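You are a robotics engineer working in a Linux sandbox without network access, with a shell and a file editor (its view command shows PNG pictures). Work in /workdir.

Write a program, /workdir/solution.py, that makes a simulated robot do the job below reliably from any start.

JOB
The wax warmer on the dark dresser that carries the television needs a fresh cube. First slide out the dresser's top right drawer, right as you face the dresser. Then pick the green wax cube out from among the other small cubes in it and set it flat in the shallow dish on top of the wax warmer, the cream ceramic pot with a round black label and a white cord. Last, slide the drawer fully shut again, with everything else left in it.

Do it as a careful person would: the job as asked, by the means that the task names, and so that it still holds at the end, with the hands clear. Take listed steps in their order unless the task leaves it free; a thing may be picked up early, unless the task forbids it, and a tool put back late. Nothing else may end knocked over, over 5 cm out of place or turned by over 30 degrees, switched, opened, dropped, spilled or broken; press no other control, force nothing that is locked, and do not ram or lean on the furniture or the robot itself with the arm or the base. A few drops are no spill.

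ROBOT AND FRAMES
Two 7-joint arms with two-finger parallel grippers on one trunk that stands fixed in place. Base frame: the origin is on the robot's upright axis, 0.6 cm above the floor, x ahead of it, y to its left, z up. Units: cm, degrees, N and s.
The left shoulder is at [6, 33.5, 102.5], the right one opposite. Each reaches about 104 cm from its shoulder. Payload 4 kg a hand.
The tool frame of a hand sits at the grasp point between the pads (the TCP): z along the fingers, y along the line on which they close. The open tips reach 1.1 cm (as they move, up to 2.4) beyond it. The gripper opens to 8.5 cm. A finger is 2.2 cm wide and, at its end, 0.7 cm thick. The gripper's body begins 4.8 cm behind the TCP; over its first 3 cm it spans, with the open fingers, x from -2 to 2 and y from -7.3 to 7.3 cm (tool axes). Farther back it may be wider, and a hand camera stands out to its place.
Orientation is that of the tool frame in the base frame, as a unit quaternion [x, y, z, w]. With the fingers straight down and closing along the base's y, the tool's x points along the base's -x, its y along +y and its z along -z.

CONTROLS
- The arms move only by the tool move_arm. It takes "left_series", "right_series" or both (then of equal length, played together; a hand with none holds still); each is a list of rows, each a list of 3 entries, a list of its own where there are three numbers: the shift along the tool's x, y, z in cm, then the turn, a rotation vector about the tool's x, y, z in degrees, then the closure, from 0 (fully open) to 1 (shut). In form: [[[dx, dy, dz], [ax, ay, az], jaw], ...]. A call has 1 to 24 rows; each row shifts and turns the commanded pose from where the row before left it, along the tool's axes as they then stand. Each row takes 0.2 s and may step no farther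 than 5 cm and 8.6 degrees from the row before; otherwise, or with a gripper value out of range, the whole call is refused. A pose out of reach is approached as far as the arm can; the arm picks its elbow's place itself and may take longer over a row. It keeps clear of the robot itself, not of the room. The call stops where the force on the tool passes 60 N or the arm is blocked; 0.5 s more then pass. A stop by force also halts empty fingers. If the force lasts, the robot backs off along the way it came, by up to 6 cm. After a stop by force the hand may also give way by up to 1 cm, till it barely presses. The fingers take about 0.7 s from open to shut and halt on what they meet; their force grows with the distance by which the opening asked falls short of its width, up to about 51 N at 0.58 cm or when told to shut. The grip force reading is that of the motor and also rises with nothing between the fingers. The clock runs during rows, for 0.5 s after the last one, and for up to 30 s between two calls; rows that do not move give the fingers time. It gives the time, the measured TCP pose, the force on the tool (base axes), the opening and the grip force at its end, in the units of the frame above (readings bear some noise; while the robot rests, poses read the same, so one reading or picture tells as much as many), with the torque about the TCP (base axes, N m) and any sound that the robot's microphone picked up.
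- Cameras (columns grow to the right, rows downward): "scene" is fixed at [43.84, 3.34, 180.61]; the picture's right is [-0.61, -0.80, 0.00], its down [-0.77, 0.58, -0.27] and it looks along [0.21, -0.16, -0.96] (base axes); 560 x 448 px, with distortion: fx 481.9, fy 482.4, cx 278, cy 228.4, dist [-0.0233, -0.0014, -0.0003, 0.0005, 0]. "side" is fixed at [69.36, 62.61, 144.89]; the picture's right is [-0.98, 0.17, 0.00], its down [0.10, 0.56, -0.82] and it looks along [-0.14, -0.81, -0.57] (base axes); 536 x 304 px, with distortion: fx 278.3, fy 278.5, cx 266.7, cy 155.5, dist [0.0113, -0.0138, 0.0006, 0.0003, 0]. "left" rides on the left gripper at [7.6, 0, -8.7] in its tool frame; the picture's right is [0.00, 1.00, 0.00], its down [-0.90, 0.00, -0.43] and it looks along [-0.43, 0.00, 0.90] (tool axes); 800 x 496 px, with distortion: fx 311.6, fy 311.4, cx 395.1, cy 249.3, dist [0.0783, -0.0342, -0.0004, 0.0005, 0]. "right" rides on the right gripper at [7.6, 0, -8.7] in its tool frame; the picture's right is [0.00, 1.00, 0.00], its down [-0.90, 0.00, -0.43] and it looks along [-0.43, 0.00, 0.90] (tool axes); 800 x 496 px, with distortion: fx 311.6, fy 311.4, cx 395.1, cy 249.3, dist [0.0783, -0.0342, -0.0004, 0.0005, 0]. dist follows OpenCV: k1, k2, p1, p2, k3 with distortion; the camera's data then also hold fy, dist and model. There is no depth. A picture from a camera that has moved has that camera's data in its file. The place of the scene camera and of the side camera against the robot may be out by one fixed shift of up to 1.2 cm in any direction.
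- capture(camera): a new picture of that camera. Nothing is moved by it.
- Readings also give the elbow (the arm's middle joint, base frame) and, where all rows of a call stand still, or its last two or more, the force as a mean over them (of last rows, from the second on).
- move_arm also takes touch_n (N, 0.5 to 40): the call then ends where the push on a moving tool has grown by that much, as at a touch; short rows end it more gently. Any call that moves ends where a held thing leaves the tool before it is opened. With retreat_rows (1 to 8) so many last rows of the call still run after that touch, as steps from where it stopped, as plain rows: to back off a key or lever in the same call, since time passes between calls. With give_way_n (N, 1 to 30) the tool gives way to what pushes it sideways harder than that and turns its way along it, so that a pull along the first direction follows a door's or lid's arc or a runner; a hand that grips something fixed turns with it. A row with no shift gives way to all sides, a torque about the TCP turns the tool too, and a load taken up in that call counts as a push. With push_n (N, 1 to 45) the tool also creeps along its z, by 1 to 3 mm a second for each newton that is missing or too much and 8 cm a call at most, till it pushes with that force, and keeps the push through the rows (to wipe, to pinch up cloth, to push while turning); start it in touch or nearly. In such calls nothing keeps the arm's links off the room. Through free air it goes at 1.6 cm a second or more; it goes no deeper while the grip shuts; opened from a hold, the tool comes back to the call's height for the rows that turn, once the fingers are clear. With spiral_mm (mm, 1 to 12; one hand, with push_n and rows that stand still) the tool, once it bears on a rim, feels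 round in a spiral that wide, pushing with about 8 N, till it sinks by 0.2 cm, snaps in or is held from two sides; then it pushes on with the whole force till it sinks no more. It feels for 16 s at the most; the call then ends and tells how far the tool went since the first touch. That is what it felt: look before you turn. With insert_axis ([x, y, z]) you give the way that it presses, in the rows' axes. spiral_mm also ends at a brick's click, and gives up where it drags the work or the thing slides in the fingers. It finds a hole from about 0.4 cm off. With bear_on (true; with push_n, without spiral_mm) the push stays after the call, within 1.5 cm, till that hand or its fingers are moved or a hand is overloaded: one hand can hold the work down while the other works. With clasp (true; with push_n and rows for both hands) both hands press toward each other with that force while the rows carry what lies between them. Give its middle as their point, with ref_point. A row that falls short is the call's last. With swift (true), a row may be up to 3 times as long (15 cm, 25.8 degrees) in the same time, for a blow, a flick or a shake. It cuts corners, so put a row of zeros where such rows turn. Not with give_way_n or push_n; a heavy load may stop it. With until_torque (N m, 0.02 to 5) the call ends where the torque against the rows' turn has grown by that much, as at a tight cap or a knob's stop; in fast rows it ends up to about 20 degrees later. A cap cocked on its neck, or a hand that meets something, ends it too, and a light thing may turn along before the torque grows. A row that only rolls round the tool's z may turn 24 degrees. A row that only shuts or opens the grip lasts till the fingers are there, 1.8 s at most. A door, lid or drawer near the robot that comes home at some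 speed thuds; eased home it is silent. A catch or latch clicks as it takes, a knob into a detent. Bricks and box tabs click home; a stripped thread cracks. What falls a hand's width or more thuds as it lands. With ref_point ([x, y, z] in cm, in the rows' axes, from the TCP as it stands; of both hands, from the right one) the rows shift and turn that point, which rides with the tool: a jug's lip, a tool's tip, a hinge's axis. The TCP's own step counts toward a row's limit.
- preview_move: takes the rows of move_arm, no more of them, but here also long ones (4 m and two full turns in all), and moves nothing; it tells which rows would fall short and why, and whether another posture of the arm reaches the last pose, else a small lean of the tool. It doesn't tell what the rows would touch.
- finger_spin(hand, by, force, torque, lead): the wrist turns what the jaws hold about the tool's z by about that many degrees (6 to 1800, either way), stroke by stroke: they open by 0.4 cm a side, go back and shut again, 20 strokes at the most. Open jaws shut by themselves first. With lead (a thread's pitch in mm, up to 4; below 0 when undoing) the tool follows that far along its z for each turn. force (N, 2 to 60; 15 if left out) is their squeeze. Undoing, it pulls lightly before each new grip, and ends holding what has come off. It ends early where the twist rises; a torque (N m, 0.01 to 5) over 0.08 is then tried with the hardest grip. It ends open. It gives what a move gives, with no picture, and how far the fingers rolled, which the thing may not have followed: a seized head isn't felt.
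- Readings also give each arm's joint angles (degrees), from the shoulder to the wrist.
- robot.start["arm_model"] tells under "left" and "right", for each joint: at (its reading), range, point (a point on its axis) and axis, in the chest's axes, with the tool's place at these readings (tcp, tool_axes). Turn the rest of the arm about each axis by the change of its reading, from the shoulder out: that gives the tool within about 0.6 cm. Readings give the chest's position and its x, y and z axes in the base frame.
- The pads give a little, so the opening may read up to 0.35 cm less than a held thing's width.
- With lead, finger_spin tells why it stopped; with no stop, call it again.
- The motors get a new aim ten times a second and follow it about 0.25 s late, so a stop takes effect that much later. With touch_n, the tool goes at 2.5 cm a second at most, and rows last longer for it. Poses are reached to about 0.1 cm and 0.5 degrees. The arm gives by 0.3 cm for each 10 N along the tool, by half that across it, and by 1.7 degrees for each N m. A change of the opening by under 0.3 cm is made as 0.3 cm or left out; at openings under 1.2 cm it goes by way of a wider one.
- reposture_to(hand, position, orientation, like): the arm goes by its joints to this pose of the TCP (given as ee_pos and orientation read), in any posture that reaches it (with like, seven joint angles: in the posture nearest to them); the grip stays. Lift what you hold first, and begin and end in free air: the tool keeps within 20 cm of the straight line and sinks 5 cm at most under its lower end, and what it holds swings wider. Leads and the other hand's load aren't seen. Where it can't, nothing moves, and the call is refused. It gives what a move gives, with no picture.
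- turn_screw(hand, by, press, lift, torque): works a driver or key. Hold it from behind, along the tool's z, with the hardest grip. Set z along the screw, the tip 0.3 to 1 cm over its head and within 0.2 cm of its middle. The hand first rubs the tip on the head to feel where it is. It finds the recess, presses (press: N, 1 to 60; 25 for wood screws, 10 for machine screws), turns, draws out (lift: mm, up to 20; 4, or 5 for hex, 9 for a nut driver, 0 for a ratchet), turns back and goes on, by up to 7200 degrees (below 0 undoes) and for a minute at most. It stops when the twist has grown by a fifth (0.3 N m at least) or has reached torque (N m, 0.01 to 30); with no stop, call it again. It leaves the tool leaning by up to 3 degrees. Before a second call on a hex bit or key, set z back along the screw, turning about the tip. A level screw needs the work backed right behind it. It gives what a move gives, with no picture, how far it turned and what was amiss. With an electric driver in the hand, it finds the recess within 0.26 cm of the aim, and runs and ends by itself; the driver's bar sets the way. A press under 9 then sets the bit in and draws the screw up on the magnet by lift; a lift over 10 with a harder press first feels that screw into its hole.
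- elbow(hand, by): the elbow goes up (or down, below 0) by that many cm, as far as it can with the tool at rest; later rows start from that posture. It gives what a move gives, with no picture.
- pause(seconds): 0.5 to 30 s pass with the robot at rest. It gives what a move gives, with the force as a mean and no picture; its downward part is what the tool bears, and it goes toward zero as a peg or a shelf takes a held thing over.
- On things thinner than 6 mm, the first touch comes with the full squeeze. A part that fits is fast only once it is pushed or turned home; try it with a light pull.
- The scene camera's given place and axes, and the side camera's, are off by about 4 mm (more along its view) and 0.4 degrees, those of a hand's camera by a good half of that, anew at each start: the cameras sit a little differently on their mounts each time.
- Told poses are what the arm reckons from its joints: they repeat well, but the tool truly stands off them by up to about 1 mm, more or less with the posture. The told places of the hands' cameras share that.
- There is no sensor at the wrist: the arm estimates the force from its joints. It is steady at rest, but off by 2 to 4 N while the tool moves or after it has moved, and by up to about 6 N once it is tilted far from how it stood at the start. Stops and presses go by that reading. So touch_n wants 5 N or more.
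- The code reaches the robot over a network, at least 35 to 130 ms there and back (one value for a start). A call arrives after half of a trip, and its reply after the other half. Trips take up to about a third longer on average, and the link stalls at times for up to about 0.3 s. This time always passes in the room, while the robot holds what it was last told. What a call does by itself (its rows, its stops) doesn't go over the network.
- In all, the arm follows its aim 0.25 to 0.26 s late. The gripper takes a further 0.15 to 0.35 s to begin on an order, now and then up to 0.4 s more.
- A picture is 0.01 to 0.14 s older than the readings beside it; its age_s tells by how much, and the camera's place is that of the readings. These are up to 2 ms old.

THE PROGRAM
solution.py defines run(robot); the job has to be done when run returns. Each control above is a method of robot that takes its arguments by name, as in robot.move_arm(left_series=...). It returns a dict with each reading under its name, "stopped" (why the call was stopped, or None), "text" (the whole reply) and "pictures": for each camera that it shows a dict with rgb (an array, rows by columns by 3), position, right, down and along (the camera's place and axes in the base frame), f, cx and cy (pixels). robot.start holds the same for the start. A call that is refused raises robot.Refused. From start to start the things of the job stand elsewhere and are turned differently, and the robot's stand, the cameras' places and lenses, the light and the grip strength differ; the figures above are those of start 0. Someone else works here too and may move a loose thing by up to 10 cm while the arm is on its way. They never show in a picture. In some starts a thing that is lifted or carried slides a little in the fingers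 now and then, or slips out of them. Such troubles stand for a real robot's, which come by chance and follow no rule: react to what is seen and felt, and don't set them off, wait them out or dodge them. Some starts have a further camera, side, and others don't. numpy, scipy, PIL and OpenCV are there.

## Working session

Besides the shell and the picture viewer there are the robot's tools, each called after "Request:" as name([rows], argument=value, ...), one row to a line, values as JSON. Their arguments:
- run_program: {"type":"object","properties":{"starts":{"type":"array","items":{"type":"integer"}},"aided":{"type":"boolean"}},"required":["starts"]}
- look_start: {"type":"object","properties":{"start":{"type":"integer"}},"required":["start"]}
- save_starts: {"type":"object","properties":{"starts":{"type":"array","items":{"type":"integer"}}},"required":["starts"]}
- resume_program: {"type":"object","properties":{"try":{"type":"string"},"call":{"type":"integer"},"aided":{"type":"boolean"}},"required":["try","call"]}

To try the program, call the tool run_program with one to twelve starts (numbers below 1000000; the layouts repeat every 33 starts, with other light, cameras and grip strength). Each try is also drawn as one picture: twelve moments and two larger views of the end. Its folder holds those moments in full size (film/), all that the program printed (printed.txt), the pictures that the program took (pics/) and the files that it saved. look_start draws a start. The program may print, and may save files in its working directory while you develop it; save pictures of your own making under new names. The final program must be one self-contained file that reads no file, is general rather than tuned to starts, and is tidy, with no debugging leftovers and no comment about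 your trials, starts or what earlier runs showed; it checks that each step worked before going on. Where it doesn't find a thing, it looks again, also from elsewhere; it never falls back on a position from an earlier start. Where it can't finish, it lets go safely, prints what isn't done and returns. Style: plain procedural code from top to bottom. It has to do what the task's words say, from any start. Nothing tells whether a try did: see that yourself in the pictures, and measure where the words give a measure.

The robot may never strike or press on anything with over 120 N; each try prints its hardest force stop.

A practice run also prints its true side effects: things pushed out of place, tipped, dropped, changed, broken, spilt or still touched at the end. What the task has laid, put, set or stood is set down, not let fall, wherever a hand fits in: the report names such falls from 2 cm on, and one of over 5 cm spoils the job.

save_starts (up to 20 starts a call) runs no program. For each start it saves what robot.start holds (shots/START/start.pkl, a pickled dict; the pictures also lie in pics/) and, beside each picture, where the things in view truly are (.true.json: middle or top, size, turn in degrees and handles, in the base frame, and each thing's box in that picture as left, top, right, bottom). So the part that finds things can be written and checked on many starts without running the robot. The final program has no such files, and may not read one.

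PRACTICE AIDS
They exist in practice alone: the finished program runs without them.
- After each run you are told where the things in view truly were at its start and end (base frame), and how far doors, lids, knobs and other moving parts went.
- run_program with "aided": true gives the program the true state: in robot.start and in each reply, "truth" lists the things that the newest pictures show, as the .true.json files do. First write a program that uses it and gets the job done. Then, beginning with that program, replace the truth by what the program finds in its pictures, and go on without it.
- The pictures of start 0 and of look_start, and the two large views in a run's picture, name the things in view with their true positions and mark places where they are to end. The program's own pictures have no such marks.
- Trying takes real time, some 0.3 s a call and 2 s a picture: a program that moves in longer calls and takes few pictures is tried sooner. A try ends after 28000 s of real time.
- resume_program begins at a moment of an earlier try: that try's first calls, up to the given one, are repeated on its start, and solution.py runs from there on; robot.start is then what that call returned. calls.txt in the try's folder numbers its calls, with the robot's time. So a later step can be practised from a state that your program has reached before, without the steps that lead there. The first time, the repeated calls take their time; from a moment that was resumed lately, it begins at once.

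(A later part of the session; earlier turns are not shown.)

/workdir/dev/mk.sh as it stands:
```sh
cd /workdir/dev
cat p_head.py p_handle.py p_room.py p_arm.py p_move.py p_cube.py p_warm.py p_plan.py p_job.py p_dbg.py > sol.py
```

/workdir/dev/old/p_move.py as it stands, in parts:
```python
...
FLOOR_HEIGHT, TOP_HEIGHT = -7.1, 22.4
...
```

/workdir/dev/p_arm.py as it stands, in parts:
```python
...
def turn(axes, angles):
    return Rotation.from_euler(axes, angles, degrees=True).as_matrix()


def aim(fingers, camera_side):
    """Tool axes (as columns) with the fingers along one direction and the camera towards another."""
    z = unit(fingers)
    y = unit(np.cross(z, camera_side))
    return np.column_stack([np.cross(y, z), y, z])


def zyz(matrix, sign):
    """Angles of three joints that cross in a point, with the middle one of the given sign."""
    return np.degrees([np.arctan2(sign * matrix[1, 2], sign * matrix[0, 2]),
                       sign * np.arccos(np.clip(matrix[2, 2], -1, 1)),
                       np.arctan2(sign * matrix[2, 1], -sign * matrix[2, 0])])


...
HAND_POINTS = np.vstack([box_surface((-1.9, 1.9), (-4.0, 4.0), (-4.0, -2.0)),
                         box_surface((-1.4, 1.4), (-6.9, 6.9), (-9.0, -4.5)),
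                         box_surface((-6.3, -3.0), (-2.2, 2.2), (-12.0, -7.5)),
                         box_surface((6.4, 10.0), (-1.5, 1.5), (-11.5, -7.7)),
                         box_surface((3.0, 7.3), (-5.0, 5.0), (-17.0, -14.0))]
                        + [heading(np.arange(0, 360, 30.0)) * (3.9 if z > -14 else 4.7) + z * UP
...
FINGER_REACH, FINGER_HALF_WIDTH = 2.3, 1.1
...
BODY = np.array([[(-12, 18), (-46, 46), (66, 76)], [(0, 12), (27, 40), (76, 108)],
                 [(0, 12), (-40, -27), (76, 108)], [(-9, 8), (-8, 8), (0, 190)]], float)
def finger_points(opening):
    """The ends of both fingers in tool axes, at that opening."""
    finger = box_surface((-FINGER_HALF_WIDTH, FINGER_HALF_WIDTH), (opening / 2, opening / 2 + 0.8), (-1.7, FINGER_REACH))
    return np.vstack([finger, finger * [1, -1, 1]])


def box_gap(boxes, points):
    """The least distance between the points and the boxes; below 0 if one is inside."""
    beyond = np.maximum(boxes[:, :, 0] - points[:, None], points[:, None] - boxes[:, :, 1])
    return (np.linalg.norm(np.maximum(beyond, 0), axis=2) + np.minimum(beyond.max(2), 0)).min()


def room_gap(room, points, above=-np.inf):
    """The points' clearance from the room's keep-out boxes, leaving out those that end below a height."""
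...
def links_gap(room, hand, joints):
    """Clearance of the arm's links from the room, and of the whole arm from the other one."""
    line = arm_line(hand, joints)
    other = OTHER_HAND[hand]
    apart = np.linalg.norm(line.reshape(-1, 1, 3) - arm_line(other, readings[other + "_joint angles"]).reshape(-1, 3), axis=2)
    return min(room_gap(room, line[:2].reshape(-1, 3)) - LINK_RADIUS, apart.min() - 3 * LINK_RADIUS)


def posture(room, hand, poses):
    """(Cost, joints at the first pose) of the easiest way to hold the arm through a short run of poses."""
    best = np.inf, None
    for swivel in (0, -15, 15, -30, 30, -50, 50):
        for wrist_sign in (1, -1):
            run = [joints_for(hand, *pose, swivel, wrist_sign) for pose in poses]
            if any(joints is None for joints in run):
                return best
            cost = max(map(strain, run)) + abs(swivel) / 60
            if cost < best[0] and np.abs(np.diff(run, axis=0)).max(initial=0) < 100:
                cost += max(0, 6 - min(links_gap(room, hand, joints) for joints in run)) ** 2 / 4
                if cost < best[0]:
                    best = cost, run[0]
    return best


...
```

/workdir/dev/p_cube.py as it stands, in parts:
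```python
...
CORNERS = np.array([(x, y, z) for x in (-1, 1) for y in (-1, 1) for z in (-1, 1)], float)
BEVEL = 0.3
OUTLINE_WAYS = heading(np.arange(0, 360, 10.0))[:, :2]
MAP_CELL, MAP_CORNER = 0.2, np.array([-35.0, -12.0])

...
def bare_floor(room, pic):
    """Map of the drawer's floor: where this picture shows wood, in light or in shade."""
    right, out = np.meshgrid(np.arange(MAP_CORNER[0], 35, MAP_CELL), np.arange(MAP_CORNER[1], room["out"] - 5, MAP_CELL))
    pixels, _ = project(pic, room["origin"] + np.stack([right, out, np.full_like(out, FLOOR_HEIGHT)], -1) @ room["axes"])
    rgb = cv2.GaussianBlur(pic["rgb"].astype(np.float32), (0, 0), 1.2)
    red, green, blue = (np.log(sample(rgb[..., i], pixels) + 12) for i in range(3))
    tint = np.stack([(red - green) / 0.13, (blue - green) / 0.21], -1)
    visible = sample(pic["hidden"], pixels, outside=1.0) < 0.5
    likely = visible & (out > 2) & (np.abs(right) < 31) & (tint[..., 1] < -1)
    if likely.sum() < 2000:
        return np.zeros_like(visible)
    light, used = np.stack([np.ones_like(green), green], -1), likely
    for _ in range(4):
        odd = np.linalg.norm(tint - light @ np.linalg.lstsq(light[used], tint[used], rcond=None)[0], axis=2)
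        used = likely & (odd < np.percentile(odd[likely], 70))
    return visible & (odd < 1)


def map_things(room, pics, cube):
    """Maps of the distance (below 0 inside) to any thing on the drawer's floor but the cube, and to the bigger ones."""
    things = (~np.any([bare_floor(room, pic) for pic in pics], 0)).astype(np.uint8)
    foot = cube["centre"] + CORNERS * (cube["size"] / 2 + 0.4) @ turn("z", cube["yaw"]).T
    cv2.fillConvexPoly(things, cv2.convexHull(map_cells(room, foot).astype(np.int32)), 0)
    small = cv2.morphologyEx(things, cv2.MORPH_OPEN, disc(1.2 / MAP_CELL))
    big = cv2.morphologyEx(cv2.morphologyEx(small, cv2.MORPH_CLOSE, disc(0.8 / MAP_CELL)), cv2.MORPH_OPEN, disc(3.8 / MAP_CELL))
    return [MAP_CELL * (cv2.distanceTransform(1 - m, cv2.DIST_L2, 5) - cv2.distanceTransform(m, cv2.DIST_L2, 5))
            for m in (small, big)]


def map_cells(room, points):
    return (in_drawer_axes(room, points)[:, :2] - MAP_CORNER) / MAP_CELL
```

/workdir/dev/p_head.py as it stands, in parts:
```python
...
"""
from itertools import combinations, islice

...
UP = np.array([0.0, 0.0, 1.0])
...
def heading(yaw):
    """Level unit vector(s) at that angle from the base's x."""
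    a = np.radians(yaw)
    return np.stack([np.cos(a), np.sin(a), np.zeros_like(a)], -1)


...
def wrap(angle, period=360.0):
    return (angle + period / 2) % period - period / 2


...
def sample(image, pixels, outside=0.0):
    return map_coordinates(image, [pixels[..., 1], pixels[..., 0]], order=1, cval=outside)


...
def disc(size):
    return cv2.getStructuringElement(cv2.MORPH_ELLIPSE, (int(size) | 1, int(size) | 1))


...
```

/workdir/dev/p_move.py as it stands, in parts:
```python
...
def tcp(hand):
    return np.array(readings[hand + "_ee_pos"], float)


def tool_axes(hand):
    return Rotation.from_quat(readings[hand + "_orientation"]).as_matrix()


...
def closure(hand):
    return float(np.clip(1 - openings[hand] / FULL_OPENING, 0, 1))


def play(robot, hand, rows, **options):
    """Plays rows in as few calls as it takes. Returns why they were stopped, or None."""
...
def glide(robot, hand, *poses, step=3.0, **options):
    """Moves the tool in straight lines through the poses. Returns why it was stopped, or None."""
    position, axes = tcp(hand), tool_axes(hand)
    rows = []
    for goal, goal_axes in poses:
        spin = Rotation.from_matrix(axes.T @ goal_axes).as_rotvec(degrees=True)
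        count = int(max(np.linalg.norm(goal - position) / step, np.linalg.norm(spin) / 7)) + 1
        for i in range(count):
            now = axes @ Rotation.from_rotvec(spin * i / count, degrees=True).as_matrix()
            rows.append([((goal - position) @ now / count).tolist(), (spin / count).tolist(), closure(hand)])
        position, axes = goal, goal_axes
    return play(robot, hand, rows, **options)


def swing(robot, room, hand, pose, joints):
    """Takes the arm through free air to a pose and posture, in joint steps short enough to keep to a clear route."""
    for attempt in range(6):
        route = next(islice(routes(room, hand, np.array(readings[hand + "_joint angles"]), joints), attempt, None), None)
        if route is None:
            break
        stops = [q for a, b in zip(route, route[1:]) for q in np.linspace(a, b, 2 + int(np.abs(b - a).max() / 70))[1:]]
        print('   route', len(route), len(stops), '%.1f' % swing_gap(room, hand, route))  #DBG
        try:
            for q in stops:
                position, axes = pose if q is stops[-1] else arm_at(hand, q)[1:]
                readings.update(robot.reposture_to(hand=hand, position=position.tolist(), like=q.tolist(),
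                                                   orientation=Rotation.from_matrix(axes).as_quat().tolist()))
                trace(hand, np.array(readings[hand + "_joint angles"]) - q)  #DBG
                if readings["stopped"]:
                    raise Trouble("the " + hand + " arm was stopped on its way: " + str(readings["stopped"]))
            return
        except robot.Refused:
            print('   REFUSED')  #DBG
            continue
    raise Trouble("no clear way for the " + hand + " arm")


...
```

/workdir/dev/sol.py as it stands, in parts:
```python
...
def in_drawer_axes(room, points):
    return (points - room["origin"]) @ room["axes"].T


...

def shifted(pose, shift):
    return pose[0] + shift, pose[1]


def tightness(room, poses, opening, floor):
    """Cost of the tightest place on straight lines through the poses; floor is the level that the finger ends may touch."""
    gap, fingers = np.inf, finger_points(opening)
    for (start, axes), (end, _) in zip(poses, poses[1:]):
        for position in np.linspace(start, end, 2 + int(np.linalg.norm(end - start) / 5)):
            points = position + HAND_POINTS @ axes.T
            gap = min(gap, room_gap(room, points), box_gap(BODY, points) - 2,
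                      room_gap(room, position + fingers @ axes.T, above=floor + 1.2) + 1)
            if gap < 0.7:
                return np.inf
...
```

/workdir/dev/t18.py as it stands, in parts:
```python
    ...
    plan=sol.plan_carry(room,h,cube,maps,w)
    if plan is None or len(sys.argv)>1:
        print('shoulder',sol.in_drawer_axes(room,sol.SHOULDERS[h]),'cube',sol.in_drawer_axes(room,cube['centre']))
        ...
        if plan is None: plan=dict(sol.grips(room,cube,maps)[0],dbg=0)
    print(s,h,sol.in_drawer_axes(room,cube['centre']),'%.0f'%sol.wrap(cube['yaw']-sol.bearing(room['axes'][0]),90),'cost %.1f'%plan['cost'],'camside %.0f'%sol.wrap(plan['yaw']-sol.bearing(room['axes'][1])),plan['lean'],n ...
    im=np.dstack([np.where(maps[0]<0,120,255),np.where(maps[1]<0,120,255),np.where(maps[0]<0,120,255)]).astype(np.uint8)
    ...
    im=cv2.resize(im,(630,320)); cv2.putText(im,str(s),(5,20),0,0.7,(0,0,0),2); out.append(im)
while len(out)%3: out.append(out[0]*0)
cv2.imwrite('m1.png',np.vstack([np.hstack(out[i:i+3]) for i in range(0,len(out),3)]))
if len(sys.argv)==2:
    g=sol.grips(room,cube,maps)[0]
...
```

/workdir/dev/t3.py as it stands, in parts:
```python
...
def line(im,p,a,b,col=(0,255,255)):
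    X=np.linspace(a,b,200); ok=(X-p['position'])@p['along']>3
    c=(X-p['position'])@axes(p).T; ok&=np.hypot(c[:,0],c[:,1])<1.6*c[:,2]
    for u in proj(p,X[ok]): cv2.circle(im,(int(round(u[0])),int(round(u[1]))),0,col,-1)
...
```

```bash
cd /workdir/dev; python - <<'E'
s=open('p_cube.py').read()
a=s.index("    light, used = np.stack"); b=s.index("def map_cells")
s=s[:a]+'''    light, used = np.stack([np.ones_like(green), green], -1), likely
    for _ in range(4):
        off = tint - light @ np.linalg.lstsq(light[used], tint[used], rcond=None)[0]
        odd = np.linalg.norm(off, axis=2)
        used = likely & (odd < np.percentile(odd[likely], 70))
    deep_shade = (green < np.percentile(green[likely], 25)) & (off[..., 1] < 0)
    return visible & (odd < np.where(deep_shade, 2.2, 1.0))


def map_things(room, pics, cube):
    """Maps of the distance (below 0 inside) to any thing on the drawer's floor but the cube, and to the bigger ones."""
    things = (~np.any([bare_floor(room, pic) for pic in pics], 0)).astype(np.uint8)
    foot = cube["centre"] + CORNERS * (cube["size"] / 2 + 0.4) @ turn("z", cube["yaw"]).T
    cv2.fillConvexPoly(things, cv2.convexHull(map_cells(room, foot).astype(np.int32)), 0)
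    things = cv2.morphologyEx(things, cv2.MORPH_OPEN, disc(0.9 / MAP_CELL))
    big = np.zeros_like(things)
    for outline in cv2.findContours(things, cv2.RETR_EXTERNAL, cv2.CHAIN_APPROX_SIMPLE)[0]:
        if cv2.contourArea(cv2.convexHull(outline)) * MAP_CELL ** 2 > 24:
            cv2.fillPoly(big, [outline], 1)
    return [MAP_CELL * (cv2.distanceTransform(1 - m, cv2.DIST_L2, 5) - cv2.distanceTransform(m, cv2.DIST_L2, 5))
            for m in (things, big)]


'''+s[b:]
s=s.replace("np.array([-35.0, -12.0])","np.array([-32.0, -8.0])").replace('np.arange(MAP_CORNER[0], 35, MAP_CELL), np.arange(MAP_CORNER[1], room["out"] - 5, MAP_CELL)','np.arange(MAP_CORNER[0], 32, MAP_CELL), np.arange(MAP_CORNER[1], room["out"] - 6, MAP_CELL)').replace("(out > 2) & (np.abs(right) < 31) &","(out > 2) &")
open('p_cube.py','w').write(s)

s=open('p_arm.py').read()
s=s.replace('''                cost += max(0, 6 - min(links_gap(room, hand, joints) for joints in run)) ** 2 / 4
                if cost < best[0]:''','''                gap = min(links_gap(room, hand, joints) for joints in run)
                cost += max(0, 5 - gap) ** 2 / 4
                if cost < best[0] and gap > 0.3:''')
s=s.replace('''def zyz(matrix, sign):''','''def shifted(pose, shift):
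    return pose[0] + shift, pose[1]


def poses_between(start, end, step, turn_step):
    """Poses at even steps from one pose to another, both included. A pose is (position, axes)."""
    spin = Rotation.from_matrix(start[1].T @ end[1]).as_rotvec()
    count = int(max(np.linalg.norm(end[0] - start[0]) / step, np.degrees(np.linalg.norm(spin)) / turn_step)) + 1
    shares = np.linspace(0, 1, count + 1)[:, None]
    return list(zip(start[0] + shares * (end[0] - start[0]), start[1] @ Rotation.from_rotvec(shares * spin).as_matrix()))


def zyz(matrix, sign):''')
open('p_arm.py','w').write(s)

s=open('p_move.py').read()
a=s.index("    position, axes = tcp(hand), tool_axes(hand)\n    rows = []"); b=s.index("def swing(")
s=s[:a]+'''    poses = ((tcp(hand), tool_axes(hand)),) + poses
    rows = []
    for start, end in zip(poses, poses[1:]):
        steps = poses_between(start, end, step, 7.0)
        for (position, axes), (next_position, next_axes) in zip(steps, steps[1:]):
            spin = Rotation.from_matrix(axes.T @ next_axes).as_rotvec(degrees=True)
            rows.append([((next_position - position) @ axes).tolist(), spin.tolist(), closure(hand)])
    return play(robot, hand, rows, **options)


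'''+s[b:]
open('p_move.py','w').write(s)
E
cat > p_plan.py <<'E'


# ---------------------------------------------------------------- planning the cube's way

LEANS = range(-40, 41, 5)
PAD_PLAY = 0.75     # between each pad and the cube while the fingers are lowered round it
HOVER = 5.0


def grip_pose(foot, height, yaw, lean):
    """The tool pose for a cube that high on that foot point: the camera on the side of yaw, leaning about the closing line."""
    axes = aim(-UP, heading(yaw)) @ turn("y", lean)
    tip = foot + UP * max(height - 1.3, 0.35 + FINGER_HALF_WIDTH * abs(np.sin(np.radians(lean))))
    return tip - FINGER_REACH * axes[:, 2], axes


def tightness(room, poses, opening, floor):
    """Cost of the tightest place on straight lines through the poses; floor is a level that the finger ends may touch."""
    gap, fingers = np.inf, finger_points(opening)
    for start, end in zip(poses, poses[1:]):
        for position, axes in poses_between(start, end, 5.0, 25.0):
            points = position + HAND_POINTS @ axes.T
            gap = min(gap, room_gap(room, points), box_gap(BODY, points) - 2,
                      room_gap(room, position + fingers @ axes.T, above=floor + 1.2) + 1)
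            if gap < 0.7:
                return np.inf
    return max(0.0, 3 - gap) ** 2


def crowding(room, maps, pose, opening):
    """Cost of the hand's low parts coming down on the other things in the drawer."""
    points = pose[0] + np.vstack([finger_points(opening), HAND_POINTS]) @ pose[1].T
    heights = in_drawer_axes(room, points)[:, 2] - FLOOR_HEIGHT
    gaps = [sample(distances, map_cells(room, points[heights < top]), outside=5.0).min(initial=5.0)
            for distances, top in zip(maps, (2.5, 5.2))]
    return 7 * max(0.0, 0.9 - min(gaps)) ** 1.5


def grip_choices(cube):
    """(Cost, turn against the cube's faces, lean, shift along its faces, whether it can be laid flat so), cheapest first."""
    choices = []
    for angle, lean, shift in product(range(0, 360, 15), LEANS, (0.0, 0.6, -0.6)):
        askew = abs(wrap(angle, 90))
        # An upright cube can only be turned flat when the pads hold its narrow sides.
        turns_flat = cube["upright"] and abs(wrap(angle - 90, 180)) < 20
        cost = (4 + askew / 15 if askew else 0) + (lean / 30) ** 2 + 2 * abs(shift) + 8 * (cube["upright"] and not turns_flat)
        if not (shift and (askew or cube["upright"])):
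            choices.append((cost, angle, lean, shift, turns_flat))
    return sorted(choices)


def grip_way(room, cube, maps, angle, lean, shift):
    """(Cost, opening, poses from the grip up into free air) for one way to take the cube."""
    yaw = cube["yaw"] + angle
    foot = cube["centre"] - UP * cube["size"][2] / 2 + shift * heading(yaw)
    opening = np.abs(heading(angle + 90.0)) @ (cube["size"] - 2 * BEVEL) + 2 * BEVEL + 2 * PAD_PLAY
    pose = grip_pose(foot, cube["size"][2], yaw, lean)
    low = [pose, shifted(pose, HOVER * UP)]
    cost = tightness(room, low, opening, foot[2])
    if cost == np.inf:
        return cost, opening, low
    in_drawer = in_drawer_axes(room, foot)[2] < TOP_HEIGHT - 8
    exits = [shifted(pose, (25 if in_drawer else 12) * UP + out * room["axes"][1]) for out in (0, 5, -4, 10, 15)]
    costs = [tightness(room, [low[1], way_out], opening, foot[2]) / 2 + 0.05 * i for i, way_out in enumerate(exits)]
    cost += min(costs) + (crowding(room, maps, pose, opening) if in_drawer else 0)
    return cost, opening, low + [exits[np.argmin(costs)]]


def landings(room, hand, warmer, lean):
    """(Cost, yaw, poses from before the warmer down into its dish) for each turn of the hand that can do that."""
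    found = []
    for yaw, left in product(range(0, 360, 20), (7, 0)):
        pose = grip_pose(warmer[:3], 0.0, yaw, lean)
        way = [shifted(pose, np.array([-left, 16, HOVER + 1]) @ room["axes"]), shifted(pose, HOVER * UP), pose]
        cost = posture(room, hand, way)[0] + (0 if left else 0.7)
        cost += tightness(room, way[::-1], 4.0, warmer[2]) if cost < np.inf else 0
        if cost < np.inf:
            found.append((cost, yaw, way))
    return found


def turning_way(room, start, end, yaws, leans):
    """Poses that lead from one pose to another over the drawer, rising early and turning evenly."""
    tip, end_tip = (position + FINGER_REACH * axes[:, 2] for position, axes in (start, end))
    way = []
    for share in (0.25, 0.5, 0.75):
        axes = grip_pose(tip, 0.0, *(a + share * (b - a) for a, b in (yaws, leans)))[1]
        point = tip + (end_tip - tip) * [share, share, share ** 0.7]
        point += room["axes"][1] * np.clip(11 - in_drawer_axes(room, point)[1], 0, 5)
        way.append((point - FINGER_REACH * axes[:, 2], axes))
    return way


def plan_carry(room, hand, cube, maps, warmer):
    """The cheapest way to take the cube and carry it to the dish, or None."""
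    ends, best = {}, {"cost": np.inf}
    for cost, angle, lean, shift, turns_flat in grip_choices(cube):
        if cost >= best["cost"]:
            break
        room_cost, opening, way = grip_way(room, cube, maps, angle, lean, shift)
        cost += room_cost
        reach = posture(room, hand, way)[0] if cost < best["cost"] else np.inf
        if cost + reach >= best["cost"]:
            continue
        yaw, options = cube["yaw"] + angle, []
        for end_lean in [other for other in LEANS if abs(other - lean) >= 60] if turns_flat else [lean]:
            if end_lean not in ends:
                ends[end_lean] = landings(room, hand, warmer, end_lean)
            tilt = 90 - abs(end_lean - lean) if turns_flat else 0
            options += [(end_cost + tilt / 10 + abs(change) / 120, change, end_lean, landing)
                        for end_cost, end_yaw, landing in ends[end_lean]
                        for change in wrap(end_yaw - yaw) + np.array([0, -360, 360]) if abs(change) < 230]
        for end_cost, change, end_lean, landing in sorted(options, key=lambda option: option[0])[:10]:
            if cost + reach + end_cost >= best["cost"]:
                break
            carry = turning_way(room, way[-1], landing[0], (yaw, yaw + change), (lean, end_lean)) + landing
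            whole, joints = posture(room, hand, way[-1:] + way + carry)
            total = cost + end_cost + whole
            total += tightness(room, way[-1:] + carry[:-2], 4.0, -np.inf) if total < best["cost"] else 0
            if total < best["cost"]:
                best = {"cost": total, "opening": opening, "way": way, "carry": carry, "joints": joints}
                best.update(yaw=yaw, lean=lean, dbg=(angle, shift, room_cost, reach, whole, end_cost, change, end_lean))  #DBG
    return best if best["cost"] < np.inf else None
E
sed -i 's/from itertools import combinations, islice/from itertools import combinations, islice, product/' p_head.py
python - <<'E'
s=open('/workdir/dev/t18.py').read()
a=s.index("    if plan is None or"); b=s.index("    print(s,h,")
s=s[:a]+"    if plan is None: print(s,'NONE'); continue\n"+s[b:]
s=s[:s.index("if len(sys.argv)==2")]
s=s.replace("while len(out)%3","while len(out)%3")
open('/workdir/dev/t18.py','w').write(s)
E
sh mk.sh; python t18.py | grep -v fit
```

```text
10 left [10.09 19.46 -5.66] 9 cost 25.5 camside -171 -20 [  0.     0.6   19.31   2.92   3.01   1.53 116.13 -20.  ] 1.1s
3 right [12.51  9.66 -5.99] 1 cost 1.7 camside 1 -5 [90.    0.    1.28  0.    0.14  0.24 10.29 -5.  ] 4.0s
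11 right [16.37  8.6  -5.48] 25 cost 1.1 camside 25 -10 [180.     0.     0.63   0.     0.12   0.24   0.11 -10.  ] 3.0s
12 right [11.26  5.88 -5.9 ] 34 cost 2.2 camside 34 -25 [180.     0.     0.59   0.     0.     0.87 -13.42 -25.  ] 1.7s
13 right [11.22  9.47 -5.18] 38 cost 1.2 camside 38 -5 [180.     0.     0.42   0.     0.28   0.42 -10.32  -5.  ] 2.2s
2 right [21.03  8.13 -5.77] 33 cost 1.2 camside 33 -10 [180.     0.     0.72   0.03   0.09   0.24  -3.96 -10.  ] 3.6s
4 right [27.03  9.05 -6.01] -8 cost 7.9 camside -98 -10 [  0.     0.     4.79   1.47   1.71   1.34 118.85 -10.  ] 3.7s
5 right [22.12  7.12 -6.48] 4 cost 1.5 camside 4 -15 [ 90.     0.     0.64   0.     0.12   0.5   18.75 -15.  ] 1.4s
6 right [16.26  4.48 -5.23] -5 cost 3.4 camside -5 -25 [ 90.     0.6    0.66   0.     0.01   0.84   6.81 -25.  ] 1.5s
7 right [20.99 14.5  -5.26] 6 cost 1.7 camside -174 -5 [  0.     0.     0.86   0.     0.06   0.73 -75.63  -5.  ] 2.7s
8 right [25.62  8.16 -6.18] 34 cost 1.5 camside -56 -15 [  0.     0.     0.33   0.     0.06   0.89  73.94 -15.  ] 1.4s
9 right [17.18  8.77 -6.84] 23 cost 0.8 camside 23 -10 [180.     0.     0.3    0.     0.12   0.24  -4.15 -10.  ] 2.4s
```

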